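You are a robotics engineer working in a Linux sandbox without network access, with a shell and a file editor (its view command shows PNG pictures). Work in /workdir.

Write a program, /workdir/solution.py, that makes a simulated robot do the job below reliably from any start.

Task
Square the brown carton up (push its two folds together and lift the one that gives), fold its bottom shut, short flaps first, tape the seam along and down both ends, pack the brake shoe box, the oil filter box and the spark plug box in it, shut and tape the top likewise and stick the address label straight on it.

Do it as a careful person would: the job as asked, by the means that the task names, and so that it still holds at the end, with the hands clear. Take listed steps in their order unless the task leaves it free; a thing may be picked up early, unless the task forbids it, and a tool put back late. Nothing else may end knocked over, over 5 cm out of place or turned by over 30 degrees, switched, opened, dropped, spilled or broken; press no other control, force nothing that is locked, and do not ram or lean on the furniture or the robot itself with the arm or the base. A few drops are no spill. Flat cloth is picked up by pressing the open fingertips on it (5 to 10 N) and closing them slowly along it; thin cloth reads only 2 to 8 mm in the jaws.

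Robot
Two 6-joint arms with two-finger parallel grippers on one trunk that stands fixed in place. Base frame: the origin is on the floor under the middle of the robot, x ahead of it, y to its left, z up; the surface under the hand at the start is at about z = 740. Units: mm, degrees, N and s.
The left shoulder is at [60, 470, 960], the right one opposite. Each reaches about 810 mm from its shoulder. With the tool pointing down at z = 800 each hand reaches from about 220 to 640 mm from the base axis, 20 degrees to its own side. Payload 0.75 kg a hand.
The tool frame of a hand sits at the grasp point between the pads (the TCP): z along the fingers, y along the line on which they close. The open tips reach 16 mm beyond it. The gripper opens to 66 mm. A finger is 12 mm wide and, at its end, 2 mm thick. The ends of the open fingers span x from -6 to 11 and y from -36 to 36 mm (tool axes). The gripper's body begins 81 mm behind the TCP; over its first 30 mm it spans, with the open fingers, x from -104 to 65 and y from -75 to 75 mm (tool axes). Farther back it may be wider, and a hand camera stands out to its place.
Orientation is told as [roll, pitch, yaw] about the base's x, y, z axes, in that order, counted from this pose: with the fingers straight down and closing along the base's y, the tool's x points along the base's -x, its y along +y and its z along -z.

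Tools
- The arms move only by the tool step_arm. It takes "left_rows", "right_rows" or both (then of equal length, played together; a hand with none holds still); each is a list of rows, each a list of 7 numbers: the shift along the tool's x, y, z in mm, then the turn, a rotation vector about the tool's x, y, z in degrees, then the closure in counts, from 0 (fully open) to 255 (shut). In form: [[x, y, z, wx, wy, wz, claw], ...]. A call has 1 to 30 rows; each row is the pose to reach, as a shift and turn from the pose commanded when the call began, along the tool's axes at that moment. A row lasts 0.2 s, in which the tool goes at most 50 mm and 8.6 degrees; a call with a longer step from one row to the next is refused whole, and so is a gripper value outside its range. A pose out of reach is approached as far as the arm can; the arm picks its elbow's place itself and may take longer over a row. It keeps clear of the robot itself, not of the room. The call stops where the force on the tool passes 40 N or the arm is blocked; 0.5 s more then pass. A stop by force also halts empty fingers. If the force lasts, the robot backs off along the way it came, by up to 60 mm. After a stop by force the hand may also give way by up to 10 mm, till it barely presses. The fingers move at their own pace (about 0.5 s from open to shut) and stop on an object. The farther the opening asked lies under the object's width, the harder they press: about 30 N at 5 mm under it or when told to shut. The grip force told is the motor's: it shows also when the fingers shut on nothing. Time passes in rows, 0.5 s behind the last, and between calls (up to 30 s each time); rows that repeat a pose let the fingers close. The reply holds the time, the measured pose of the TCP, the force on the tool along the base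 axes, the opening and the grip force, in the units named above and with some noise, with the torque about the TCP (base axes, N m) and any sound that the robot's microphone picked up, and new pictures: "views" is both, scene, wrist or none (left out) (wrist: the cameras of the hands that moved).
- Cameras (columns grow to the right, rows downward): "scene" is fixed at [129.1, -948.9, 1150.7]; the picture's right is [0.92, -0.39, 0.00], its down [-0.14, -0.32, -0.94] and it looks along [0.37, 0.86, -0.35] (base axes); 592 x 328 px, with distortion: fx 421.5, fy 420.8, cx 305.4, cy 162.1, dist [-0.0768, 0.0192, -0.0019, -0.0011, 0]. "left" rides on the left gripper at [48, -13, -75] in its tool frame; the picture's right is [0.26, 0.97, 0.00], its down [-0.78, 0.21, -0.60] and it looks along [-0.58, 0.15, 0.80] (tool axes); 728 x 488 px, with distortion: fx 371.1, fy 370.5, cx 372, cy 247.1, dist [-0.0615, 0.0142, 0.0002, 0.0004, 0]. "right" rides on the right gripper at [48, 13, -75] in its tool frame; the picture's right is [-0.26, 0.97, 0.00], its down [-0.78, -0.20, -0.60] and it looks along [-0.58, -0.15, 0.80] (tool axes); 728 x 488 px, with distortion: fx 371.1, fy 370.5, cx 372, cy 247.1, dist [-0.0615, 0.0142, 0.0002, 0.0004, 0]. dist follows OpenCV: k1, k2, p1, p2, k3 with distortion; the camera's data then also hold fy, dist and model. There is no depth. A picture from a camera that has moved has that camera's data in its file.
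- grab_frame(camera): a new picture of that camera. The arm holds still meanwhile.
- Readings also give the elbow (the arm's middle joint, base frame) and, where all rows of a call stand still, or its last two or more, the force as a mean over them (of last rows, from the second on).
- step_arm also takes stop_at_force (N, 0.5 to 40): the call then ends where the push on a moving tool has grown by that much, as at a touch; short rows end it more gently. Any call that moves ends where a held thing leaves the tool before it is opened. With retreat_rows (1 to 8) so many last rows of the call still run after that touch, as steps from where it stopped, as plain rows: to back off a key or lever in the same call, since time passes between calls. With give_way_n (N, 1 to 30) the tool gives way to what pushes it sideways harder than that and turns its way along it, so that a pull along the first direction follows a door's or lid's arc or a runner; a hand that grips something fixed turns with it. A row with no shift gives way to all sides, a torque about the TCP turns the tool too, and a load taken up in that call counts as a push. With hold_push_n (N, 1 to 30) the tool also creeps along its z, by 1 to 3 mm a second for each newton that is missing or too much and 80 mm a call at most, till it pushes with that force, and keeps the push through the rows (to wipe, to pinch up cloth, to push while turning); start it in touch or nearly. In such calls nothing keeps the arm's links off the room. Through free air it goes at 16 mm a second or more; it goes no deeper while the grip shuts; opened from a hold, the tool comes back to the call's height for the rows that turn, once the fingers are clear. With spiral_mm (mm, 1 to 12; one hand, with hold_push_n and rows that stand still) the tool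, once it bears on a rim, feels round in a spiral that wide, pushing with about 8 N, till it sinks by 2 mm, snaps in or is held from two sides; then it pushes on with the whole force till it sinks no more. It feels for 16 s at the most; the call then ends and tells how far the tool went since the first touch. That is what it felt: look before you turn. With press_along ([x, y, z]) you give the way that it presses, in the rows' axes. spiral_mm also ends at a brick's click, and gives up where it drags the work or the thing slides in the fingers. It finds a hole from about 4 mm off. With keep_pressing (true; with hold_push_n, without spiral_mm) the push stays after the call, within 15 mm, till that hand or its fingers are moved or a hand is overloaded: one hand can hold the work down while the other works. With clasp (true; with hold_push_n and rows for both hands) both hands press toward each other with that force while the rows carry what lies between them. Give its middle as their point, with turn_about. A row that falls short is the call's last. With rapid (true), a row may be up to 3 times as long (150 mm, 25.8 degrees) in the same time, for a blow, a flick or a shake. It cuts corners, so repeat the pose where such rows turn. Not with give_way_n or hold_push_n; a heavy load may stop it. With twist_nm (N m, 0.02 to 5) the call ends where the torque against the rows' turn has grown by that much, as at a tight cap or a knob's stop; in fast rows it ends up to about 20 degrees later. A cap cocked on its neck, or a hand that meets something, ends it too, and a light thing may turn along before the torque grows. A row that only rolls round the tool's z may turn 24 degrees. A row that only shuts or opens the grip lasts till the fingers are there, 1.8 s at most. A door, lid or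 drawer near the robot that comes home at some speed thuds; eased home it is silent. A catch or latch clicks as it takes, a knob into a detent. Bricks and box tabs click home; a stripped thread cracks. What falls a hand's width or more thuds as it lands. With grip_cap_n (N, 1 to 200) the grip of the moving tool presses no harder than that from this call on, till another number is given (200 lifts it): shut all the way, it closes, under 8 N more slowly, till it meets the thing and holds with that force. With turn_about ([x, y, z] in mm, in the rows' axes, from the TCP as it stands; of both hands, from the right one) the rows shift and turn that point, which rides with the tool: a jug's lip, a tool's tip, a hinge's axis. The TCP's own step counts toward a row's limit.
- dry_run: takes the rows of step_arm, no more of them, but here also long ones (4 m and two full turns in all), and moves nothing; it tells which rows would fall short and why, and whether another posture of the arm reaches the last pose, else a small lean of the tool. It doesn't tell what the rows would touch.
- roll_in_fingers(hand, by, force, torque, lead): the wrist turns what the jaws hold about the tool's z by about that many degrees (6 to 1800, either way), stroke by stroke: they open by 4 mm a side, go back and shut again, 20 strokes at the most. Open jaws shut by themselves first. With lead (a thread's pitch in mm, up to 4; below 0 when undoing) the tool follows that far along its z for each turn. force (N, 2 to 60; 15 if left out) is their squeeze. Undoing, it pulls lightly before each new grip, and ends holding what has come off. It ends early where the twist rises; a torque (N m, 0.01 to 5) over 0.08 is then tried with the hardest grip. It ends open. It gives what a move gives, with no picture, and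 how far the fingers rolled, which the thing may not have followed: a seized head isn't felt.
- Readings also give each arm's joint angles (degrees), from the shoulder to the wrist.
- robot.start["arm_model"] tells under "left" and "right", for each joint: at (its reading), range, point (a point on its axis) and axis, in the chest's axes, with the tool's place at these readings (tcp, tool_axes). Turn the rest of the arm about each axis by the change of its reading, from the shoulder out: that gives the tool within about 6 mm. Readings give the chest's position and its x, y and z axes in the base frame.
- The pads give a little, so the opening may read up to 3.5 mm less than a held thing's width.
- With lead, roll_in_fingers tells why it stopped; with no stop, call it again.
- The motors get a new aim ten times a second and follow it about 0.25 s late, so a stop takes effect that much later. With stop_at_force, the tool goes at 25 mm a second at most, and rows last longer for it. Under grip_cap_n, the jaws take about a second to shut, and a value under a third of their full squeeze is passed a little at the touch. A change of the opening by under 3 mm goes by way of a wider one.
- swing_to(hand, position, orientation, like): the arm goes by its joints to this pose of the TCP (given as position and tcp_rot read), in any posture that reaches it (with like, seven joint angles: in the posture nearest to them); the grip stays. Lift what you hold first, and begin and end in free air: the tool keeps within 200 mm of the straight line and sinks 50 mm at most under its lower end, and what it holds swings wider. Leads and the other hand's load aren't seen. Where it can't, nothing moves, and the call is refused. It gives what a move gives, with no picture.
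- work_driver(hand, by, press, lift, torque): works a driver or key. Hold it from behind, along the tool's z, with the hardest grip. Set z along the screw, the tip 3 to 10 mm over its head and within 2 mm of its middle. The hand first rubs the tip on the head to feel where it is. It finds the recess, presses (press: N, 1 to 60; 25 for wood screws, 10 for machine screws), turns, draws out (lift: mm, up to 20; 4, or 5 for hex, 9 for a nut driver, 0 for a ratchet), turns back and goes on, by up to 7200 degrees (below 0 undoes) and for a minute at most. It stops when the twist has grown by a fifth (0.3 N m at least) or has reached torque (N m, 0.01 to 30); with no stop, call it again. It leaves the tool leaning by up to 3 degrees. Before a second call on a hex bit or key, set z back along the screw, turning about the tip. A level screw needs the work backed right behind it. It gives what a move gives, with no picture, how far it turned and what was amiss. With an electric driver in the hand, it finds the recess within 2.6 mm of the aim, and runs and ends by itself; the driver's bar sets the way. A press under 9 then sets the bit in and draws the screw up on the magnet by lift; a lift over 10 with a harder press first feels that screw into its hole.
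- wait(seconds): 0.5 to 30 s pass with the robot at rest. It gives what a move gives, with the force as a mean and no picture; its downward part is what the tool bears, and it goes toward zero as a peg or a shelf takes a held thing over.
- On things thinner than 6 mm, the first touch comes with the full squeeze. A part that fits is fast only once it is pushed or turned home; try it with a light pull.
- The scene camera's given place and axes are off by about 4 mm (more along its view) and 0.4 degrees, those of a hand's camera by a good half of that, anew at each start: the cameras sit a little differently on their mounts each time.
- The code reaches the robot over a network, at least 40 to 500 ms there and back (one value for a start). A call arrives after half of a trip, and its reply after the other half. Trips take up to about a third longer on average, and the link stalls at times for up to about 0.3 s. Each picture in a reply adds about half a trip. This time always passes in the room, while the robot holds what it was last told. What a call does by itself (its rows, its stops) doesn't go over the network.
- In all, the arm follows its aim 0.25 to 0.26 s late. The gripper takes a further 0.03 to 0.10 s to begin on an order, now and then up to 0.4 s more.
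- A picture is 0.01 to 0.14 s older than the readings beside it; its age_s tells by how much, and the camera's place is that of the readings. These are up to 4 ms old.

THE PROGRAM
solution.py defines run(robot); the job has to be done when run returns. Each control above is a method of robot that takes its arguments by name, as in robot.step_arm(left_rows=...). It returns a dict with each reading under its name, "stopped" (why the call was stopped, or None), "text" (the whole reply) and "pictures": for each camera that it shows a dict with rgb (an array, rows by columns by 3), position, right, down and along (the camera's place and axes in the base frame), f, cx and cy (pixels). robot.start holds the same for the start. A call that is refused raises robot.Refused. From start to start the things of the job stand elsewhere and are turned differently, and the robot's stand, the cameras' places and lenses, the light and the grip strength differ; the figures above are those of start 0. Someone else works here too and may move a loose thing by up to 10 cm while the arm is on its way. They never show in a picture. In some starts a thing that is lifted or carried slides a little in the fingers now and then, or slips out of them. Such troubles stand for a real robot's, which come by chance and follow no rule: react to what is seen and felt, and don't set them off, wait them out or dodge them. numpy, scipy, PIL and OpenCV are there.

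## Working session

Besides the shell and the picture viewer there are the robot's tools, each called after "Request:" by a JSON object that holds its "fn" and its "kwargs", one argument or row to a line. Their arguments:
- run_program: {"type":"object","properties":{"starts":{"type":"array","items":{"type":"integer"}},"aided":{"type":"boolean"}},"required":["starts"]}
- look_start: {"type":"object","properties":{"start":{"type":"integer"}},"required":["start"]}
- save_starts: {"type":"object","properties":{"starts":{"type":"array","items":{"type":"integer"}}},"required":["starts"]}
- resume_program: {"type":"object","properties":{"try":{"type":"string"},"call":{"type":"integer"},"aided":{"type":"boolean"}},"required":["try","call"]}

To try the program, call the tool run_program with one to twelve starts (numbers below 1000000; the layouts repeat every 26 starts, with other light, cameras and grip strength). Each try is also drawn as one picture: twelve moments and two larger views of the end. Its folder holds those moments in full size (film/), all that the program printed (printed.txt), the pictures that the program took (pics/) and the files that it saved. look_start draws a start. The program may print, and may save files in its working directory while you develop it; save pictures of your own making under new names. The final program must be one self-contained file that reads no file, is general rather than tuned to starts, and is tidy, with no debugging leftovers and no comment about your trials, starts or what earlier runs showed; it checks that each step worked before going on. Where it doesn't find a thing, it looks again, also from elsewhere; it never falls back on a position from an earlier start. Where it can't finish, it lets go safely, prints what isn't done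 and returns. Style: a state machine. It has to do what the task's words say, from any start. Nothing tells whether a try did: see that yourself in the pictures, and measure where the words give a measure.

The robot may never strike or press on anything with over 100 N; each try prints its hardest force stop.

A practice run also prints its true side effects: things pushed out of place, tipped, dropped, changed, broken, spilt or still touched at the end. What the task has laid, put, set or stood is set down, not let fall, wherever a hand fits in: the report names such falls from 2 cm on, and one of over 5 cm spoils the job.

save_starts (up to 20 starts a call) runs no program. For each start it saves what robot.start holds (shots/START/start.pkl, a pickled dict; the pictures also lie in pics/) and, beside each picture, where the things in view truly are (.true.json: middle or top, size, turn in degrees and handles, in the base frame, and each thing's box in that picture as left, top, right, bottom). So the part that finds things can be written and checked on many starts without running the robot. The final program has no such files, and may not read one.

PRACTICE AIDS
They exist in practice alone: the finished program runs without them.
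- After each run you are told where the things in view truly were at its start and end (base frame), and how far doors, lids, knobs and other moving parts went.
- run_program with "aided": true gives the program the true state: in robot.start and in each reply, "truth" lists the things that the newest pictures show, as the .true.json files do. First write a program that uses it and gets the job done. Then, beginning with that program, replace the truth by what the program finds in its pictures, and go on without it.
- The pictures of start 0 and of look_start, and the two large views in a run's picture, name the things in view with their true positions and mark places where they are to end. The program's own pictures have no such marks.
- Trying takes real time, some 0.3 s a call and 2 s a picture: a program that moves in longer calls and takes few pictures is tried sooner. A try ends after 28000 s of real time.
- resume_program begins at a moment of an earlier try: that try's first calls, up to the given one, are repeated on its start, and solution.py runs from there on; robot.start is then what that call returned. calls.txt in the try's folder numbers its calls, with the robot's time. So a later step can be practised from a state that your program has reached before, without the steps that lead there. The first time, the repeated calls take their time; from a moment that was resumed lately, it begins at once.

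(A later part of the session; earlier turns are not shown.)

```bash
cd /workdir/dev; cat kin.py vis.py geo.py
```

```text
import itertools
import math
import numpy as np
import cv2
from scipy.spatial.transform import Rotation as Rot
from scipy.optimize import least_squares

HANDS = ('left', 'right')
TABLE = 740.0
EX, EY, EZ = np.eye(3)
DOWN = np.diag([-1.0, 1.0, -1.0])
SHOULDER = {'left': np.array([60.0, 470.0, 960.0]), 'right': np.array([60.0, -470.0, 960.0])}
SIGN = {'left': np.array([-1, 1, 1, -1, 1, -1.0]), 'right': np.ones(6)}
Q_LO = np.array([-175, -104, 2, -175, -105, -175.0])
Q_HI = np.array([175, 70, 178, 175, 126, 175.0])
UPPER, UPPER_BEND, FORE, WRIST = math.hypot(60, 300), math.degrees(math.atan2(60, 300)), 300.0, 199.7


def vec(*a):
    return np.array(a, float)


def unit(v):
    v = np.asarray(v, float)
    return v / np.linalg.norm(v)


def rx(d):
    c, s = math.cos(math.radians(d)), math.sin(math.radians(d))
    return np.array([[1, 0, 0], [0, c, -s], [0, s, c]])


def ry(d):
    c, s = math.cos(math.radians(d)), math.sin(math.radians(d))
    return np.array([[c, 0, s], [0, 1, 0], [-s, 0, c]])


def rz(d):
    c, s = math.cos(math.radians(d)), math.sin(math.radians(d))
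    return np.array([[c, -s, 0], [s, c, 0], [0, 0, 1]])


def expm(w):
    """Rotation matrix of a rotation vector in degrees."""
    return cv2.Rodrigues(np.radians(np.asarray(w, float)))[0]


def logm(R):
    return Rot.from_matrix(R).as_rotvec(degrees=True)


def from_rpy(r):
    return rz(r[2]) @ ry(r[1]) @ rx(r[0]) @ DOWN


def to_rpy(R):
    return Rot.from_matrix(R @ DOWN).as_euler('xyz', degrees=True)


def aim(z, y):
    """Tool axes with the fingers along z, closing as nearly along y as can be."""
    z = unit(z)
    y = unit(np.asarray(y, float) - z * np.dot(y, z))
    return np.column_stack([np.cross(y, z), y, z])


def pose(p, R=np.eye(3)):
    T = np.eye(4)
    T[:3, :3], T[:3, 3] = R, p
    return T


def inv(T):
    return pose(-T[:3, :3].T @ T[:3, 3], T[:3, :3].T)


def apply(T, P):
    return np.asarray(P, float) @ T[:3, :3].T + T[:3, 3]


def wrap(a, period=360.0):
    return (a + period / 2) % period - period / 2


def chain(hand, q):
    """Tool pose, and a point on and the direction of each joint axis."""
    R1 = rz(q[0])
    R2 = R1 @ ry(q[1])
    R3 = R2 @ ry(q[2])
    R4 = R3 @ rz(q[3])
    R5 = R4 @ ry(q[4])
    s = SHOULDER[hand]
    e = s + R2 @ vec(60, 0, 300)
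    w = e + FORE * R3[:, 2]
    T = pose(w + WRIST * R5[:, 2], R5 @ rz(q[5]))
    return T, np.array([s, s, e, w, w, w]), np.array([EZ, R1[:, 1], R1[:, 1], R3[:, 2], R4[:, 1], R5[:, 2]])


def fk(hand, q):
    return chain(hand, q)[0]


def ik(hand, T, near=None):
    """Joint angles for a tool pose (the wrist's posture nearest to `near`), or None beyond the arm's length."""
    w = T[:3, 3] - WRIST * T[:3, 2] - SHOULDER[hand]
    r, d = math.hypot(w[0], w[1]), np.linalg.norm(w)
    c = (d * d - UPPER ** 2 - FORE ** 2) / (2 * UPPER * FORE)
    if abs(c) > 1:
        return None
    bend = math.acos(c)
    q1 = math.degrees(math.atan2(w[1], w[0]))
    q2 = math.degrees(math.atan2(r, w[2]) - math.atan2(FORE * math.sin(bend), UPPER + FORE * c)) - UPPER_BEND
    q3 = math.degrees(bend) + UPPER_BEND
    M = (rz(q1) @ ry(q2 + q3)).T @ T[:3, :3]
    q5 = math.degrees(math.acos(min(1, max(-1, M[2, 2]))))
    q4 = math.degrees(math.atan2(M[1, 2], M[0, 2]))
    q6 = math.degrees(math.atan2(M[2, 1], -M[2, 0]))
    a, b = vec(q1, q2, q3, q4, q5, q6), vec(q1, q2, q3, wrap(q4 + 180), -q5, wrap(q6 + 180))
    if near is None:
        return a
    for q in (a, b):
        q[[3, 5]] = near[[3, 5]] + wrap(q[[3, 5]] - near[[3, 5]])
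    return a if np.abs(a - near).sum() <= np.abs(b - near).sum() else b


def slack(q):
    """Degrees left to the nearest joint stop or to the stretched elbow."""
    if q is None:
        return -99.0
    return float(min((q - Q_LO).min(), (Q_HI - q).min(), q[2] - 22))


def joints(hand, reading):
    return np.delete(np.array(reading[hand + '_joint angles'], float), 2) * SIGN[hand]


def read_pose(hand, reading):
    return pose(reading[hand + '_position'], from_rpy(reading[hand + '_tcp_rot']))


def blend(A, B, s):
    return pose(A[:3, 3] + s * (B[:3, 3] - A[:3, 3]), A[:3, :3] @ expm(s * logm(A[:3, :3].T @ B[:3, :3])))


def apart(A, B):
    return float(np.linalg.norm(A[:3, 3] - B[:3, 3])), float(np.linalg.norm(logm(A[:3, :3].T @ B[:3, :3])))


class View:
    """A picture with its lens and the camera's pose (columns: right, down, along)."""

    def __init__(self, pic):
        self.rgb = np.ascontiguousarray(pic['rgb'])
        self.h, self.w = self.rgb.shape[:2]
        self.K = np.array([[pic['f'], 0, pic['cx']], [0, pic.get('fy', pic['f']), pic['cy']], [0, 0, 1.0]])
        self.dist = np.array(pic.get('dist', np.zeros(5)), float)
        u, _, vt = np.linalg.svd(np.column_stack([pic['right'], pic['down'], pic['along']]))
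        self.T = pose(pic['position'], u @ vt)

    def project(self, P, T=None):
        T = self.T if T is None else T
        c = (np.asarray(P, float) - T[:3, 3]) @ T[:3, :3]
        z = np.maximum(c[..., 2], 1e-3)
        x, y = c[..., 0] / z, c[..., 1] / z
        r2 = np.minimum(x * x + y * y, 2.5)
        k1, k2, p1, p2, k3 = self.dist
        s = 1 + r2 * (k1 + r2 * (k2 + r2 * k3))
        xc, yc = np.clip(x, -2, 2), np.clip(y, -2, 2)
        u = x * s + 2 * p1 * xc * yc + p2 * (r2 + 2 * xc * xc)
        v = y * s + p1 * (r2 + 2 * yc * yc) + 2 * p2 * xc * yc
        return np.stack([self.K[0, 0] * u + self.K[0, 2], self.K[1, 1] * v + self.K[1, 2]], -1)

    def rays(self, px, T=None):
        T = self.T if T is None else T
        n = cv2.undistortPoints(np.asarray(px, float).reshape(-1, 1, 2), self.K, self.dist).reshape(-1, 2)
        return np.column_stack([n, np.ones(len(n))]) @ T[:3, :3].T

    def on_level(self, px, z, T=None):
        T = self.T if T is None else T
        d = self.rays(px, T)
        return T[:3, 3] + d * ((z - T[2, 3]) / np.minimum(d[:, 2], -1e-6))[:, None]

CAMERA = {'left': pose((48, -13, -75), aim((-0.58, 0.15, 0.80), (-0.78, 0.21, -0.60))),
          'right': pose((48, 13, -75), aim((-0.58, -0.15, 0.80), (-0.78, -0.20, -0.60)))}



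def block(T, xs, ys, zs):
    """A box given by its extents in the frame T: its centre's pose and half sizes."""
    lo, hi = np.array([xs, ys, zs], float).T
    return T @ pose((lo + hi) / 2), (hi - lo) / 2


HAND_PARTS = [((-38, 25), (-75, 75), (-104, -78)), ((25, 63), (-25, 25), (-97, -73)),
              ((-115, -38), (-25, 25), (-145, -98)), ((-35, 35), (-35, 35), (-230, -104))]
FINGER_ALONG, FINGER_THICK = [0, 15, 35, 55, 75, 93], [2, 7, 14, 24, 28, 28]


def balls(part):
    """A box as balls (x, y, z, radius) that fill it, and its corners."""
    lo, hi = np.array(part, float).T
    r = (hi - lo).min() / 2
    axes = [np.linspace(a + r, b - r, 1 + math.ceil((b - a - 2 * r) / (1.5 * r))) for a, b in zip(lo, hi)]
    inside = [(*p, r) for p in itertools.product(*axes)]
    return inside + [(*p, 3) for p in itertools.product(*zip(lo + 3, hi - 3))]


def hand_balls(width, skip):
    """The hand as balls, without the last `skip` mm of the fingertips."""
    found = [ball for part in HAND_PARTS for ball in balls(part)]
    for along in (1, 7, 14, 22, 32, 44, 58, 75):
        if along > skip:
            r, s = np.interp(along, FINGER_ALONG, FINGER_THICK) / 2, along / 73
            found += [(x, side * (width / 2 + 0.087 * along + r), 15 - along, r) for side in (-1, 1)
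                      for x in np.linspace(r - 1.5 - 26.5 * s, 8.5 + 21.5 * s - r, 2 if along < 20 else 3)]
    return np.array(found)


def hand_blocks(T, width):
    fingers = [((-14, 18), (-width / 2 - 14, width / 2 + 14), (-20, 15)),
               ((-28, 30), (-width / 2 - 28, width / 2 + 28), (-78, -20))]
    return [block(T, *part) for part in HAND_PARTS + fingers]


def link_blocks(hand, q):
    _, P, _ = chain(hand, q)
    return [block(pose(a, aim(b - a, np.cross(b - a, EZ + 0.01))), (-r, r), (-r, r), (-20, np.linalg.norm(b - a) + 20))
            for a, b, r in ((P[1], P[2], 42), (P[2], P[3], 36))]


def distances(points, blocks, within):
    """Distance of each point to the table or the nearest box, as far as it is under `within`."""
    flat = points.reshape(-1, 3)
    lo, hi = flat.min(0) - within, flat.max(0) + within
    least = np.minimum(flat[:, 2] - TABLE, within)
    for T, half in blocks:
        span = np.abs(T[:3, :3]) @ half
        if (T[:3, 3] + span > lo).all() and (T[:3, 3] - span < hi).all():
            d = np.abs((flat - T[:3, 3]) @ T[:3, :3]) - half
            out = np.maximum(d, 0)
            deep = np.minimum(np.maximum(np.maximum(d[:, 0], d[:, 1]), d[:, 2]), 0)
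            least = np.minimum(least, np.sqrt(np.einsum('ij,ij->i', out, out)) + deep)
    return least.reshape(points.shape[:-1])


LONG, WIDE, TALL, FLAP = 220.0, 150.0, 101.0, 76.0
SIDES = ('front', 'right', 'back', 'left')
ROBOT_STAND = block(np.eye(4), (-400, 175), (-700, 700), (700, 853))


class Carton:
    """The carton. Its frame lies in its middle: x along the long walls, y toward the top, z from front to back."""

    def __init__(self, T, shear=2.0, flaps=None):
        self.T, self.shear = T, shear
        self.flaps = {(side, end): 0.0 for side in SIDES for end in (-1, 1)}
        self.flaps.update(flaps or {})

    def but(self, T=None, shear=None, flaps=None):
        return Carton(self.T if T is None else T, self.shear if shear is None else shear, {**self.flaps, **(flaps or {})})

    def wall(self, side):
        """Frame in the middle of a wall's card: y toward the top, z outward."""
        u = ry(-self.shear) @ EX
        at, out = (-WIDE / 2 * u, -EZ) if side in ('front', 'back') else (LONG / 2 * EX, np.cross(EY, u))
        sign = 1 if side in ('front', 'right') else -1
        return self.T @ pose(sign * (at + 2 * out), aim(sign * out, EY))

    def flap(self, side, end, angle=None):
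        """Frame on a flap's crease: y toward its free edge, z outward."""
        angle = self.flaps[side, end] if angle is None else angle
        crease = 50.8 if side in ('front', 'back') else 46.8
        return self.wall(side) @ pose((0, end * crease, 0), rz(90 - 90 * end) @ rx(-angle))

    def blocks(self):
        boxes = []
        for side in SIDES:
            half = LONG / 2 if side in ('front', 'back') else WIDE / 2
            boxes.append(block(self.wall(side), (-half, half), (-TALL / 2, TALL / 2), (-1.5, 1.5)))
            boxes += [block(self.flap(side, end), (3 - half, half - 3), (0, FLAP), (-1.5, 1.5)) for end in (-1, 1)]
        return boxes

    @staticmethod
    def lying(front, shear, flaps=None):
        """The carton on its front wall, from the frame under that wall's middle."""
        return Carton(front @ pose(3.5 * EZ + WIDE / 2 * ry(-shear) @ EX), shear, flaps)


class Room:
    """What one arm has to keep clear of."""

    def __init__(self, hand, blocks, width=66.0, skip=0.0):
        self.hand, self.blocks = hand, list(blocks) + [ROBOT_STAND]
        self.balls = hand_balls(width, skip)

    def gap(self, q):
        T, P, _ = chain(self.hand, q)
        points = np.vstack([apply(T, self.balls[:, :3]), P[2] + np.linspace(0, 1, 9)[:, None] * (P[3] - P[2])])
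        return (distances(points, self.blocks, 70) - np.append(self.balls[:, 3], [38] * 9)).min()

    def way(self, start, goal, offset, margin=18.0):
        """A clear path of joint angles, by two random trees that grow toward each other."""
        scale = vec(8, 8, 6, 3, 3.5, 1.5)
        ends = [(q, self.gap(q) - 2) for q in (start, goal)]

        def free(a, b):
            n = int(np.linalg.norm((b - a) * scale) / 14) + 1
            for k in np.argsort(np.arange(1, n + 1) * 0.618 % 1) + 1:
                q = a + (b - a) * k / n
                need = min([margin] + [gap + 0.12 * np.linalg.norm((q - end) * scale) for end, gap in ends])
                if slack(q - offset) < 0.6 or self.gap(q) < need:
                    return False
            return True

        def tidy(path):
            for _ in range(25):
                if len(path) > 2:
                    i, j = sorted(rng.choice(len(path), 2, replace=False))
                    if j > i + 1 and free(path[i], path[j]):
                        path = path[:i + 1] + path[j:]
            return path

        rng = np.random.default_rng(0)
        if free(start, goal):
            return [goal]
        trees = [[(start, None)], [(goal, None)]]
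        for k in range(900):
            grown, other = trees[k % 2], trees[1 - k % 2]
            mix = start + rng.uniform(-0.1, 1.1) * (goal - start)
            aimed = mix + vec(0, -12, 0, 0, 0, 0) + rng.normal(0, 1, 6) * vec(12, 14, 16, 15, 15, 15) * (0.5 + k / 200)
            node = min(grown, key=lambda n: np.linalg.norm((n[0] - aimed) * scale))
            q = node[0] + (aimed - node[0]) * min(1, 110 / np.linalg.norm((aimed - node[0]) * scale))
            if not free(node[0], q):
                continue
            grown.append((q, node))
            near = min(other, key=lambda n: np.linalg.norm((n[0] - q) * scale))
            if free(q, near[0]):
                halves = [[], []]
                for half, n in zip(halves, (grown[-1], near)):
                    while n is not None:
                        half.append(n[0])
                        n = n[1]
                return tidy(halves[k % 2][::-1] + halves[1 - k % 2])[1:]
        return None
```

```bash
cd /workdir/dev; cat pln.py mot.py
```

```text
def turns(axis, degrees):
    """Rotations about one axis by many angles."""
    return Rot.from_rotvec(np.outer(degrees, axis), degrees=True).as_matrix()


def poses_at(at, R, point):
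    """Tool poses with the axes R that put the tool's `point` at `at`."""
    T = np.tile(np.eye(4), (len(R), 1, 1))
    T[:, :3, :3], T[:, :3, 3] = R, at - np.einsum('nij,nj->ni', R, np.broadcast_to(point, (len(R), 3)))
    return T


def all_axes():
    """Tool axes spread evenly over all that point level or down."""
    axes = []
    for tilt in range(0, 91, 10):
        for around in np.linspace(0, 360, 1 + int(32 * math.sin(math.radians(tilt))), endpoint=False):
            axes.append(rz(around) @ ry(tilt) @ rz(-around) @ DOWN @ turns(EZ, range(0, 360, 18)))
    return np.concatenate(axes)


AXES = all_axes()


def ik_all(hand, T):
    """Joint angles for many poses, in both postures of the wrist, with the index of each one's pose."""
    w = T[:, :3, 3] - WRIST * T[:, :3, 2] - SHOULDER[hand]
    r = np.hypot(w[:, 0], w[:, 1])
    c = np.clip((r * r + w[:, 2] ** 2 - UPPER ** 2 - FORE ** 2) / (2 * UPPER * FORE), -1, 1)
    bend = np.arccos(c)
    q1 = np.degrees(np.arctan2(w[:, 1], w[:, 0]))
    q2 = np.degrees(np.arctan2(r, w[:, 2]) - np.arctan2(FORE * np.sin(bend), UPPER + FORE * c)) - UPPER_BEND
    q3 = np.degrees(bend) + UPPER_BEND
    M = (turns(EZ, q1) @ turns(EY, q2 + q3)).transpose(0, 2, 1) @ T[:, :3, :3]
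    q5 = np.degrees(np.arccos(np.clip(M[:, 2, 2], -1, 1)))
    q4, q6 = np.degrees(np.arctan2(M[:, 1, 2], M[:, 0, 2])), np.degrees(np.arctan2(M[:, 2, 1], -M[:, 2, 0]))
    q = np.vstack([np.column_stack([q1, q2, q3, q4, q5, q6]),
                   np.column_stack([q1, q2, q3, wrap(q4 + 180), -q5, wrap(q6 + 180)])])
    return q, np.tile(np.arange(len(T)), 2)


class Key:
    """A moment of a move: the poses that would do, their costs, and what must stay clear then."""

    def __init__(self, poses, blocks, cost=0.0, width=0.0, touch=True):
        self.poses, self.blocks, self.width, self.touch = np.reshape(poses, (-1, 4, 4)), blocks, width, touch
        self.cost = np.zeros(len(self.poses)) + cost

    def options(self, hand, offset, most=200):
        """Joint angles, poses and costs of the choices that are in reach and clear."""
        q, index = ik_all(hand, self.poses)
        room = np.minimum(np.minimum(q - offset - Q_LO, Q_HI - q + offset).min(1), q[:, 2] - 22)
        cost = self.cost[index] + (np.maximum(14 - room, 0) / 5) ** 2 + (np.maximum(22 - np.abs(q[:, 4]), 0) / 7) ** 2
        keep = np.flatnonzero(room > 3.5)
        keep = keep[np.argsort(cost[keep])][:4 * most]
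        q, T, cost = q[keep], self.poses[index[keep]], cost[keep]
        if not len(q):
            return q, T, cost
        hand_shape = hand_balls(self.width, 12 if self.touch else 0)
        share = np.clip((15 - hand_shape[:, 2]) / 60, 0.1, 1) if self.touch else 1
        world = hand_shape[:, :3] @ T[:, :3, :3].transpose(0, 2, 1) + T[:, None, :3, 3]
        gap = ((distances(world, self.blocks + [ROBOT_STAND], 56) - hand_shape[:, 3]) / share).min(1)
        elbow = SHOULDER[hand] + turns(EZ, q[:, 0]) @ turns(EY, q[:, 1]) @ vec(60, 0, 300)
        wrist = T[:, :3, 3] - WRIST * T[:, :3, 2]
        forearm = elbow[:, None] + np.linspace(0.3, 1, 8)[:, None] * (wrist - elbow)[:, None]
        gap = np.minimum(gap, distances(forearm, self.blocks + [ROBOT_STAND], 60).min(1) - 38)
        cost = cost + (np.maximum(20 - gap, 0) / 5) ** 2
        keep = np.flatnonzero(gap > 2)
        keep = keep[np.argsort(cost[keep])][:2 * most]
        return q[keep], T[keep], cost[keep]


def pointing(at, blocks, toward, spread=50.0, point=vec(3.5, 0, 14), **more):
    """The shut fingertips at a point, the hand pointing roughly `toward`."""
    off = np.degrees(np.arccos(np.clip(AXES[:, :, 2] @ unit(toward), -1, 1)))
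    near = off < spread
    return Key(poses_at(at, AXES[near], point), blocks, 2 * (off[near] / spread) ** 2, **more)


def choose(arm, keys, start=None):
    """The cheapest smooth run through the keys: its cost, its poses and its first joint angles."""
    layers, total, before = [], None, None
    for key in keys:
        q, T, cost = key.options(arm.hand, arm.offset)
        if not len(q):
            return math.inf, [], None
        if before is None and start is None:
            total, came = cost + np.abs(q - arm.q) @ vec(0, 0, 0, 1, 1, 1) / 200, None
        else:
            if before is None:
                before, total = start[None], np.zeros(1)
            step = np.abs(q[:, None] - before[None])
            ways = total + (step[..., 3:] ** 2).sum(-1) / 400 + np.where(step.max(-1) > 60, np.inf, 0)
            total, came = cost + ways.min(1), ways.argmin(1)
        layers.append((q, T, came))
        before = q
    k, poses = int(total.argmin()), []
    for q, T, came in layers[::-1]:
        poses.insert(0, T[k])
        first, k = q[k], None if came is None else came[k]
    return float(total.min()), poses, first

# Servo model, per joint: sag (degrees per N m of weight), friction at rest and its growth with the load.
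SAG = vec(0, 0.154, 0.11, 0.6, 0.4, 0)
STICK = vec(0.24, 0.15, 0.10, 0.30, 0.12, 0.42)
STICK_LOAD = vec(0, 0.07, 0.085, 0.1, 0.06, 0.5)
FLEX = vec(0, 0.03, -0.2, 0, 0, 0)
GIVE = vec(0.78, 0.2, 0.17, 0.6, 0.4, 2.0)
OPEN, SHUT = 0, 255


def opening(width):
    return int(round(255 * (1 - width / 66)))


class Trouble(Exception):
    """A step did not work."""


class Arm:
    """One arm: turns true tool poses into commands, allowing for joint offsets, sag and friction."""

    def __init__(self, hand, reading):
        self.hand = hand
        self.offset = np.zeros(6)
        self.mount = np.eye(4)
        self.load = (0.0, np.zeros(3))
        self.way = np.zeros(6)
        self.bias = np.zeros(6)
        self.point = vec(3.5, 0, 15)
        self.grip = OPEN if reading[hand + '_gripper_width'] > 60 else SHUT
        self.take(reading)
        self.adopt()

    def take(self, reading):
        self.read = read_pose(self.hand, reading)
        q = ik(self.hand, self.read, joints(self.hand, reading))
        self.q_read = joints(self.hand, reading) if q is None else q
        self.width = reading[self.hand + '_gripper_width']
        self.force = np.array(reading[self.hand + '_force'], float)

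    def adopt(self):
        """Takes the pose that the arm is in as its goal."""
        self.sent, self.q, self.goal = self.read.copy(), self.true_joints(self.q_read), self.actual
        self.way, self.bias, self.press = np.zeros(6), np.zeros(6), np.zeros(3)

    def weight(self, q):
        T, P, A = chain(self.hand, q)
        tau = np.zeros(6)
        for mass, at, n in ((0.8, (P[1] + P[2]) / 2, 2), (0.75, (P[2] + P[3]) / 2, 3),
                            (1.0, apply(T, (0, 0, -120)), 6), (self.load[0], apply(T, self.load[1]), 6)):
            d = at - P[:n]
            tau[:n] += 0.00981 * mass * (A[:n, 1] * d[:, 0] - A[:n, 0] * d[:, 1])
        return tau

    def true_joints(self, q_read, offset=None):
        return q_read + (self.offset if offset is None else offset) + FLEX * self.weight(q_read)

    @property
    def actual(self):
        return fk(self.hand, self.true_joints(self.q_read))

    def command(self, q, way, press=None):
        tau = self.weight(q)
        aimed = q - self.offset - (FLEX + SAG) * tau + way * (STICK + STICK_LOAD * np.abs(tau)) + self.bias
        if press is not None and press.any():
            T, P, A = chain(self.hand, q)
            aimed += GIVE * (A * np.cross(apply(T, self.point) - P, press)).sum(1) / 1000
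        return np.clip(aimed, Q_LO + 0.1, Q_HI - 0.1)

    def reaches(self, poses, start=None, margin=1.5):
        """The last joint angles if the arm can pass through all poses in turn, else None."""
        q = self.q if start is None else start
        for T in poses:
            q = ik(self.hand, T, q)
            if q is None or slack(q - self.offset) < margin:
                return None
        return q


class Body:
    """Both arms and the cameras."""

    def __init__(self, robot):
        self.robot = robot
        self.last = robot.start
        self.arm = {h: Arm(h, robot.start) for h in HANDS}
        self.left, self.right = self.arm['left'], self.arm['right']
        self.scene_fix = np.eye(4)

    def note(self, reply):
        if 'left_position' in reply:
            self.last = reply
            for arm in self.arm.values():
                arm.take(reply)
        return reply

    def move(self, left=None, right=None, grips=None, press=None, speed=30.0, turn=6.0, hold=0, least=1, **options):
        """Plays lists of true tool poses, the two hands in step; `press` holds the push to have at each or at the end."""
        plan = {h: np.reshape(p, (-1, 4, 4)) for h, p in (('left', left), ('right', right)) if p is not None}
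        for h in {**(grips or {}), **(press or {})}:
            plan.setdefault(h, self.arm[h].goal[None])
            self.arm[h].grip = (grips or {}).get(h, self.arm[h].grip)
        count, keys = max(len(p) for p in plan.values()), {}
        for h, p in plan.items():
            arm = self.arm[h]
            push = np.reshape((press or {}).get(h, arm.press), (-1, 3))
            push = push if len(push) == count else np.linspace(arm.press, push[0], count + 1)[1:]
            keys[h] = [(arm.goal, arm.press)] + [(p[min(i, len(p) - 1)], push[i]) for i in range(count)]
        rows = {h: [] for h in plan}
        for i in range(count):
            gaps = [(*apart(k[i][0], k[i + 1][0]), np.linalg.norm(k[i + 1][1] - k[i][1])) for k in keys.values()]
            n = max(math.ceil(least / count), math.ceil((np.array(gaps) / (speed, turn, 2.0)).max() - 1e-6))
            for h, k in keys.items():
                (A, a), (B, b) = k[i], k[i + 1]
                rows[h] += [(blend(A, B, s), a + s * (b - a)) for s in np.arange(1, n + 1) / n]
        steps = {}
        for h in plan:
            arm, steps[h] = self.arm[h], []
            q, way, turning = arm.q, arm.way.copy(), arm.q.copy()
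            for T, push in rows[h] + rows[h][-1:] * hold:
                q = ik(h, T, q)
                if q is None or slack(q - arm.offset) < 0.5:
                    raise Trouble(f'the {h} arm does not reach {np.round(T[:3, 3])} {np.round(to_rpy(T[:3, :3]))} {q}')
                moved = np.abs(q - turning) > 0.06
                way = np.where(moved, np.sign(q - turning), way)
                turning = np.where(moved, q, turning)
                steps[h].append((T, q, way, push, fk(h, arm.command(q, way, push))))
        return self.send(steps, options)

    def send(self, steps, options):
        spread = {h: [] for h in steps}
        before = {h: self.arm[h].sent for h in steps}
        for row in zip(*steps.values()):
            gaps = np.array([apart(before[h], s[4]) for h, s in zip(steps, row)]) / (49.0, 8.4)
            n = max(1, math.ceil(gaps.max()))
            for h, s in zip(steps, row):
                spread[h] += [s[:4] + (blend(before[h], s[4], (k + 1) / n),) for k in range(n)]
                before[h] = s[4]
        total = len(next(iter(spread.values())))
        size = math.ceil(total / math.ceil(total / 30))
        for first in range(0, total, size):
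            rows = {}
            for h, s in spread.items():
                local = [inv(self.arm[h].sent) @ step[4] for step in s[first:first + size]]
                rows[h + '_rows'] = [[*map(float, D[:3, 3]), *map(float, logm(D[:3, :3])), self.arm[h].grip]
                                     for D in local]
            reply = self.note(self.robot.step_arm(**rows, **options))
            for h, s in spread.items():
                arm = self.arm[h]
                if reply['stopped']:
                    arm.adopt()
                else:
                    arm.goal, arm.q, arm.way, arm.press, arm.sent = s[first:first + size][-1]
            if reply['stopped']:
                return False
        return True

    def swing(self, hand, T, q=None):
        """Goes to a pose by the joints; this also ties the command to a known pose."""
        arm = self.arm[hand]
        if q is None:
            q = ik(hand, T, arm.q)
            if slack(q) < 2:
                q = ik(hand, T)
        if slack(q) < 1:
            raise Trouble(f'the {hand} arm does not reach {np.round(T[:3, 3])}')
        arm.bias = np.zeros(6)
        way = np.where(np.abs(q - arm.q) > 0.06, np.sign(q - arm.q), arm.way)
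        qc = arm.command(q, way)
        sent = fk(hand, qc)
        try:
            reply = self.note(self.robot.swing_to(
                hand=hand, position=[float(a) for a in sent[:3, 3]], orientation=[float(a) for a in to_rpy(sent[:3, :3])],
                like=[float(a) for a in np.insert(qc * SIGN[hand], 2, 0)]))
        except self.robot.Refused as why:
            raise Trouble(f'the {hand} arm cannot swing: {why}')
        if reply['stopped']:
            arm.adopt()
            return False
        arm.goal, arm.q, arm.way, arm.press, arm.sent = T.copy(), q, way, np.zeros(3), sent
        return True

    def room(self, hand, blocks, width=None, skip=0.0):
        """The obstacles for one arm: the given boxes and the other arm where it stands."""
        other = self.arm[HANDS[hand == 'left']]
        blocks = list(blocks) + hand_blocks(other.goal, other.width) + link_blocks(other.hand, other.q)
        return Room(hand, blocks, self.arm[hand].width if width is None else width, skip)

    def travel(self, hand, T, blocks, q=None, grip=None):
        """Goes through free air to a pose, round the obstacles."""
        arm = self.arm[hand]
        if q is None:
            postures = [ik(hand, T, arm.q), ik(hand, T), ik(hand, T, vec(0, 0, 90, 0, -60, 0))]
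            q = next((p for p in postures if p is not None and slack(p - arm.offset) > 2), None)
        if q is None:
            raise Trouble(f'the {hand} arm does not reach {np.round(T[:3, 3])}')
        width = arm.width if grip is None else max(arm.width, 66 * (1 - grip / 255))
        path = self.room(hand, blocks, width).way(arm.q, q, arm.offset)
        if path is None:
            raise Trouble(f'the {hand} arm finds no clear way')
        arm.bias, steps, before = np.zeros(6), [], arm.q
        arm.grip = arm.grip if grip is None else grip
        for p in path:
            n = 1 + int(np.max(np.abs(p - before) / (3.5, 3.5, 4.5, 6, 6, 7)))
            way = np.where(np.abs(p - before) > 0.06, np.sign(p - before), arm.way)
            for s in np.arange(1, n + 1) / n:
                at = before + s * (p - before)
                steps.append((fk(hand, at), at, way, np.zeros(3), fk(hand, arm.command(at, way))))
            before = p
        return self.send({hand: steps}, {})

    def settle(self, *hands, within=1.2):
        """Takes out what is left of the error in free air."""
        for _ in range(3):
            steps = {}
            for h in hands:
                arm = self.arm[h]
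                off, turned = apart(arm.actual, arm.goal)
                if off > within or turned > within * 0.7:
                    error = arm.q - arm.true_joints(arm.q_read)
                    big = np.abs(error) > 0.05
                    same = big & (np.sign(error) == arm.way)
                    arm.bias = arm.bias + np.where(same | (big & (np.abs(error) > 0.4)), error, 0)
                    way = np.where(big, np.sign(error), arm.way)
                    steps[h] = [(arm.goal, arm.q, way, arm.press, fk(h, arm.command(arm.q, way, arm.press)))]
            if not steps:
                return
            self.send(steps, {})

    def grasp(self, **grips):
        self.move(grips=grips, hold=2)

    def look(self, camera):
        return self.placed(camera, self.note(self.robot.grab_frame(camera=camera))['pictures'][camera])

    def placed(self, camera, picture):
        """The picture, with its camera where it truly is."""
        view = View(picture)
        view.camera, view.told = camera, view.T.copy()
        if camera == 'scene':
            view.T = view.told @ self.scene_fix
        else:
            arm = self.arm[camera]
            view.q_read, view.local, view.width = arm.q_read.copy(), inv(arm.read) @ view.told, arm.width
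            view.tool = arm.actual
            view.T = view.tool @ view.local @ arm.mount
        return view
```

```bash
cd /workdir/dev; cat xb.py xs.py xc.py
```

```text
import pickle, time, builtins, traceback
np.set_printoptions(suppress=True, precision=1, linewidth=220)
_out = open('out.txt', 'w')
def print(*a):
    builtins.print(*a, file=_out, flush=True)
DRY = False
CAL11 = dict(left=([-.31,-.06,.46,1.11,.28,2.14],[1.27,-1.16,-.7,-.22,-.1,-.1]), right=([1.24,.93,-.37,-3.44,-.1,-3.34],[1.56,.9,4.06,-.2,.14,.06]))
CK = None
class Proxy:
    def __init__(s, robot, body): s.r, s.b, s.start, s.Refused = robot, body, robot.start, robot.Refused
    def __getattr__(s, name):
        def call(**k):
            s.b.snap(); return getattr(s.r, name)(**k)
        return call
class XB(Body):
    def snap(s):
        s.states[s.calls] = pickle.dumps(dict(arms={h: s.arm[h].__dict__ for h in HANDS}, truth=s.truth, now=s.now, calls=s.calls, v=s.v,
            K=getattr(s, 'K', Carton(np.eye(4))).__dict__, last={k: v for k, v in s.last.items() if k not in ('pictures', 'arm_model')}))
    def wait(s, t): s.note(s.robot.wait(seconds=t))
    def __init__(s, robot, cal=CAL11):
        s.states = {}; s.v = {}; robot = Proxy(robot, s)
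        s.watch = ['brown carton']; s.truth = {}; s.now = {}; s.views = []; s.calls = 0; s.log = []
        super().__init__(robot)
        for h, (o, m) in (cal or {}).items():
            s.arm[h].offset = vec(*o); s.arm[h].mount = pose(m[:3], expm(m[3:])); s.arm[h].adopt()
        s.note(robot.start); s.calls = 0
        if CK:
            import base64, zlib
            c = pickle.loads(zlib.decompress(base64.b64decode(CK)))
            for h in HANDS: s.arm[h].__dict__.update(c['arms'][h])
            s.truth, s.now, s.calls, s.v = c['truth'], c['now'], c['calls'], c['v']; s.K = Carton(np.eye(4)); s.K.__dict__.update(c['K'])
    def note(s, r):
        s.calls += 1
        if r.get('pictures'):
            s.now = {t['name'].replace('brown carton ', ''): t for t in r.get('truth', [])}
            s.truth.update(s.now)
        if r.get('stopped'): print('STOPPED', r['stopped'])
        for l in (r.get('text') or '').split('\n'):
            if l and not l.startswith(('t:', 'left', 'right', 'chest', 'stopped', 'picture', 'taken', 'stops so')) and s.calls > 1: print('TXT', l[:200])
        return super().note(r)
    def show(s, tag='', hs=HANDS):
        t = f"#{s.calls} {tag} t={s.last['t']:.0f}"
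        for h in HANDS:
            a = s.arm[h]; s.log.append((h, ik(h, a.sent, a.q_read), a.q_read, a.force, np.array(s.last[h + '_wrist_torque']), a.weight(a.q_read)))
        for h in hs:
            a = s.arm[h]; A = a.actual
            t += f" | {h[0]} {A[:3,3].round()} e{A[:3,3]-a.goal[:3,3]} {logm(A[:3,:3]@a.goal[:3,:3].T)} F{a.force.round()} w{a.width}"
        print(t.replace('. ', ' ').replace('.]', ']').replace('  ', ' ').replace('  ', ' '))
    def angles(s):
        ang = ' '.join(f"{k[0]}{k.split()[1][0].upper()}={t['now']:.0f}" for k, t in sorted(s.now.items()) if 'now' in t and (abs(t['now']) > 1.5 and k != 'back wall'))
        line = ang + ''.join(f" {k.split()[-1]}{[round(a) for a in t['centre']]} y{t['yaw']:.0f} t{t['tilt']}" for k, t in s.now.items() if k in s.watch)
        if line != getattr(s, 'line', ''): print('    ', line)
        s.line = line
    def look(s, camera='scene'):
        v = super().look(camera); v.truth = dict(s.now); v.call = s.calls; v.arms = {h: (s.arm[h].actual, s.arm[h].width) for h in HANDS}
        s.views.append(dict(v.__dict__)); s.angles(); return v
    def save(s):
        s.snap(); pickle.dump(s.states, open('states.pkl', 'wb'))
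        pickle.dump(s.views, open('views.pkl', 'wb')); pickle.dump(s.log, open('log.pkl', 'wb'))
    def sync(s):
        for h in HANDS: s.swing(h, s.arm[h].goal)
    def carton(s):
        '''the model fitted to the truth of the parts in the last picture'''
        N = s.now; fl = {}; shear = getattr(s, 'K', Carton(np.eye(4))).shear
        old = getattr(s, 'K', None)
        if old: fl = dict(old.flaps)
        for k, t in N.items():
            w = k.split()
            if w[-1] == 'flap': fl[w[0], 1 if w[1] == 'top' else -1] = t['now']
            if w[-1] == 'wall': shear = 180 - t['now'] if w[0] == 'back' else t['now']
        K = Carton(np.eye(4), shear, fl); A, B = [], []
        for k, t in N.items():
            w = k.split()
            if k == 'brown carton': A.append(K.wall('front')[:3, 3]); B.append(t['centre'])
            if w[-1] == 'wall': A.append(K.wall(w[0])[:3, 3]); B.append(t['centre'])
            if w[-1] == 'flap':
                F = K.flap(w[0], 1 if w[1] == 'top' else -1); A += [F[:3, 3], apply(F, (0, 38, 0))]; B += [t['pivot'], t['centre']]
        A, B = np.array(A), np.array(B, float)
        R = Rot.align_vectors(B - B.mean(0), A - A.mean(0))[0].as_matrix()
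        K.T = pose(B.mean(0) - R @ A.mean(0), R); s.K = K
        res = np.abs(apply(K.T, A) - B).max()
        print('     K', K.T[:3, 3], 'X', (K.T[:3, 0] * 100).round(), 'Y', (K.T[:3, 1] * 100).round(), f'res {res:.1f}')
        return K
    def things(s):
        out = []
        for k, t in s.truth.items():
            if 'size' in t and 'centre' in t and k not in ('brown carton', 'address label', 'red tape gun'):
                out.append((pose(t['centre'], rz(t['yaw'])), np.array(t['size']) / 2))
        G = pose([464, -426, 740], rz(10))
        out += [block(G, (-153, -22), (-30, -9), (0, 44)), block(G, (-22, 94), (-46, 62), (0, 58)), block(G, (94, 154), (-62, -15), (0, 54))]
        return out + [block(np.eye(4), (733, 926), (-310, 110), (740, 1005))]
def run(robot):
    b = XB(robot)
    try: exp(b)
    except Exception: print(traceback.format_exc())
    b.save()
def tip(p, z, y, off=(0,0,14)):
    R = aim(z, y); return pose(vec(*p) - R @ vec(*off), R)
def camat(b, h, pos, target, right, up=14):
    z = unit(vec(*target) - vec(*pos)); x = unit(vec(*right) - z*(z@vec(*right)))
    C = pose(pos, np.column_stack([x, np.cross(z, x), z]) @ rx(-up))
    return C @ inv(CAMERA[h])
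def glide(b, h, T, q=None):
    a = b.arm[h]
    if q is None:
        q = ik(h, T, a.q)
        if slack(q) < 2: q = ik(h, T)
    n = max(1, int(np.abs(q - a.q).max() / 3))
    return b.move(**{h: [fk(h, a.q + (q - a.q) * (k + 1) / n) for k in range(n)]})

DZ = dict(left=0, right=-2.9)
def cframe(b):
    b.look(); t = b.truth['brown carton']
    return pose([t['centre'][0], t['centre'][1], 740], rz(t['yaw']))
def gaps(b, W=None):
    W = b.things() if W is None else W
    print('     gaps', [round(Room(h, W, b.arm[h].width, 30).gap(b.arm[h].q)) for h in HANDS])
def square(b, C, top=118, yl=-22):
    def L(t, x, z, y=yl): return C @ tip([x, y, z], ry(-t) @ -EZ, EY, (-1.5, 0, 15))
    def Rr(t, x, z, y=-4): return C @ tip([x, y, z - 2.9], ry(t) @ -EZ, -EY, (-1.5, 0, 15))
    def arc(th, rho=150, s=0):
        f = vec(110, 0, 3.5) + ry(-th) @ vec(rho, 0, -(150 - rho) / 4)
        return Rr(min(32 + th * .4, 58), f[0] - s, f[2])
    def larc(th, rho, t):
        f = vec(-110, 0, 3.5) + ry(-th) @ vec(rho, 0, 3.5)
        return L(t, f[0], f[2], -12)
    W = b.things() + Carton.lying(C, 2).blocks()
    b.travel('left', L(25, -122, 30), W, grip=70); b.travel('right', Rr(32, 272, 30), W)
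    b.move(left=L(25, -118, 4.5), right=Rr(32, 268, 8.7), speed=5); b.settle(*HANDS, within=0.6); b.show('down')
    s = 16
    b.move(left=L(25, -110 + s, 4.5, yl - 6), right=Rr(32, 260 - s, 8.7, -8), speed=4); b.show('squeeze')
    b.move(right=[Rr(32, 260 - s - up * up / 300, 8.7 + up, -8) for up in (20, 45)], speed=4); b.show('up'); b.look()
    b.move(left=[L(25, -100, 4.5), L(35, -105, 5), L(43, -109, 5)], right=[arc(30, 150, 10), arc(42, 148, 5), arc(54, 142, 2)], speed=6, turn=3); b.show('54'); b.look()
    b.move(left=L(43, -113, 5), right=[arc(th, 140) for th in np.linspace(60, 86, 6)], speed=8); b.show('86'); b.look()
    b.move(left=[L(43, -121, 8), L(52, -121, 58, -12), larc(88, 55, 52)], speed=8); b.show('left up'); b.look()
    for a in ((92, 98, 104), (108, 113, top)):
        b.move(left=[larc(th, 55, 52) for th in a], right=[arc(th, 140) for th in a], speed=6); b.show(f'{a[-1]}'); b.look(); gaps(b)
    a = np.linspace(top, 88, 6)
    b.move(left=[pose(-C[:3, 0] * (top - th) * 0.9) @ larc(th, 55, 52) for th in a], right=[pose(C[:3, 0] * (top - th) * 0.5) @ arc(th, 140) for th in a], speed=6); b.show('back'); b.look()
    b.wait(5); b.look(); b.carton()

def clasp(T, hand, ang, tilt, gap=0.0, y=0.0, cam=1):
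    n = EX if hand == 'left' else -EX
    w = rx(ang) @ EZ; a = math.radians(tilt)
    z = n * math.cos(a) - w * math.sin(a); x = -cam * (w * math.cos(a) + n * math.sin(a))
    R = np.column_stack([x, np.cross(z, x), z])
    return pose([0, 0, DZ[hand]]) @ T @ pose(-n * (113.5 + gap + 5 * abs(math.sin(a))) + y * EY - R @ vec(3.5, 0, 15), R)
def carry(T0, T1, n=12, over=14, ext=(127, 127)):
    out = []
    for s in np.linspace(0, 1, n + 1):
        T = blend(T0, T1, s)
        low = 78 * abs(T[2, 2]) + (ext[0] if T[2, 1] > 0 else ext[1]) * abs(T[2, 1])
        T[2, 3] = TABLE + low + over
        out.append(T)
    return out
def turn_over(b, K, T1, tilts, force=6, ang=0, cam=dict(left=1, right=1), ext=(127, 127), grip=OPEN):
    W = b.things() + K.blocks()
    for h in HANDS: b.travel(h, clasp(K.T, h, ang, tilts[h][0], 22, cam=cam[h]), W, grip=grip)
    b.move(**{h: clasp(K.T, h, ang, tilts[h][0], 6, cam=cam[h]) for h in HANDS}, speed=8); b.settle(*HANDS); gaps(b)
    b.move(**{h: clasp(K.T, h, ang, tilts[h][0], 0, cam=cam[h]) for h in HANDS}, speed=3)
    b.move(press=dict(left=force * K.T[:3, 0], right=-force * K.T[:3, 0]), least=4); b.show('clasp'); b.look()
    P = carry(K.T, T1, ext=ext); n = len(P) - 1
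    def at(h, T, s, gap=0): return clasp(T, h, ang, tilts[h][0] + s * (tilts[h][1] - tilts[h][0]), gap, cam=cam[h])
    for i, j in ((0, 1), (1, 7), (7, 13)):
        X = P[j - 1][:3, 0]
        b.move(**{h: [at(h, P[k], k / n) for k in range(i, j)] for h in HANDS}, press=dict(left=force * X, right=-force * X), speed=10, turn=4); b.show(f'carry {j}'); b.look(); b.carton()
    b.move(**{h: at(h, pose([0, 0, 2]) @ T1, 1) for h in HANDS}, speed=4); b.show('down'); b.look(); b.carton()
    b.move(press=dict(left=0 * EX, right=0 * EX), least=3)
    b.move(**{h: at(h, pose([0, 0, 2]) @ T1, 1, 25) for h in HANDS}, speed=5); b.show('free'); b.look()
    return b.carton()
def slide(b, to, turn, squeeze=4.5):
    b.look(); K = b.carton(); W = b.things(); c = K.T[:3, 3]
    n = 1 + int(max(abs(turn) / 15, np.linalg.norm(vec(*to) - c[:2]) / 40))
    Ks = [K.but(T=pose([*(c[:2] + s * (vec(*to) - c[:2])), c[2]], rz(s * turn) @ K.T[:3, :3])) for s in np.linspace(0, 1, n + 1)]
    mid = K.but(T=pose(c, rz(turn / 2) @ K.T[:3, :3])); P, Q, F = {}, {}, {}
    for h, s in zip(HANDS, (1, -1)):
        side = max(SIDES, key=lambda a: s * mid.wall(a)[1, 2]); dz = vec(0, 0, DZ[h])
        def key(k, off, **m): w = k.wall(side); return pointing(w[:3, 3] + (1.5 + off) * w[:3, 2] + dz + 10 * EZ, W + k.blocks(), -w[:3, 2] - 0.5 * EZ, 60, **m)
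        cost, P[h], Q[h] = choose(b.arm[h], [key(K, 20, touch=False)] + [key(k, 2) for k in Ks] + [key(Ks[-1], 20, touch=False)]); print(h, side, cost)
        F[h] = [-squeeze * k.wall(side)[:3, 2] for k in Ks]; b.arm[h].point = vec(3.5, 0, 15)
    for h in HANDS: assert b.travel(h, P[h][0], W + K.blocks(), q=Q[h], grip=SHUT)
    b.settle(*HANDS); b.move(**{h: P[h][1] for h in HANDS}, speed=5)
    b.move(**{h: P[h][1:-1] for h in HANDS}, press=F, speed=8); b.show('slid'); b.look(); b.carton()
    b.move(press={h: 0 * EX for h in HANDS}); b.move(**{h: P[h][-1] for h in HANDS}, speed=8); b.look(); b.carton(); print('   wanted', Ks[-1].T[:3, 3], Ks[-1].T[:3, 0] * 100)
def flip(b, way=1, force=6):
    b.look(); K = b.carton(); W = b.things(); P, Q = {}, {}
    T1 = K.T @ pose(0 * EX, rx(180)); T1[2, 3] = TABLE + 52.3
    Ts = [K.T]
    for a in np.linspace(0, 180, 13):
        T = K.T @ pose(0 * EX, rx(way * a)); T[2, 3] = TABLE + 14 + 78 * abs(T[2, 2]) + (53 if T[2, 1] > 0 else 127) * abs(T[2, 1]); Ts.append(T)
    Ts.append(pose(2 * EZ) @ T1); A = np.arange(-48, 49, 6)
    for h, s in zip(HANDS, (1, -1)):
        side = max(('left', 'right'), key=lambda a: s * K.wall(a)[1, 2])
        def key(T, off, **m):
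            k = K.but(T=T); w = pose([0, 0, DZ[h]]) @ k.wall(side); R = np.array([aim(-w[:3, 2], u * w[:3, 0]) @ ry(a) for u in (1, -1) for a in A]); sa = np.abs(np.sin(np.radians(np.tile(A, 2))))
            return Key(poses_at(w[:3, 3] + np.outer(1.5 + off + 5 * sa, w[:3, 2]), R, vec(3.5, 0, 15)), W + k.blocks(), 3 * sa ** 2, 66, **m)
        cost, P[h], Q[h] = choose(b.arm[h], [key(K.T, 22, touch=False)] + [key(T, 0) for T in Ts] + [key(Ts[-1], 22, touch=False)])
        print(h, side, cost, [round(math.degrees(math.acos(min(1, abs(p[:3, 2] @ K.T[:3, 0]))))) for p in P[h]])
    for h in HANDS: assert b.travel(h, P[h][0], W + K.blocks(), q=Q[h], grip=OPEN)
    X = K.T[:3, 0] * np.sign(-K.T[1, 0])
    b.settle(*HANDS); b.move(**{h: P[h][1] for h in HANDS}, speed=4); b.move(press=dict(left=force * X, right=-force * X), least=4)
    for i, j in ((2, 7), (7, 11), (11, 15), (15, 16)):
        b.move(**{h: P[h][i:j] for h in HANDS}, speed=10 if j < 16 else 4, turn=4); b.show(f'flip {j}'); b.look(); b.carton()
    b.move(press={h: 0 * EX for h in HANDS}, least=3); b.move(**{h: P[h][-1] for h in HANDS}, speed=6); b.look(); b.carton()
```

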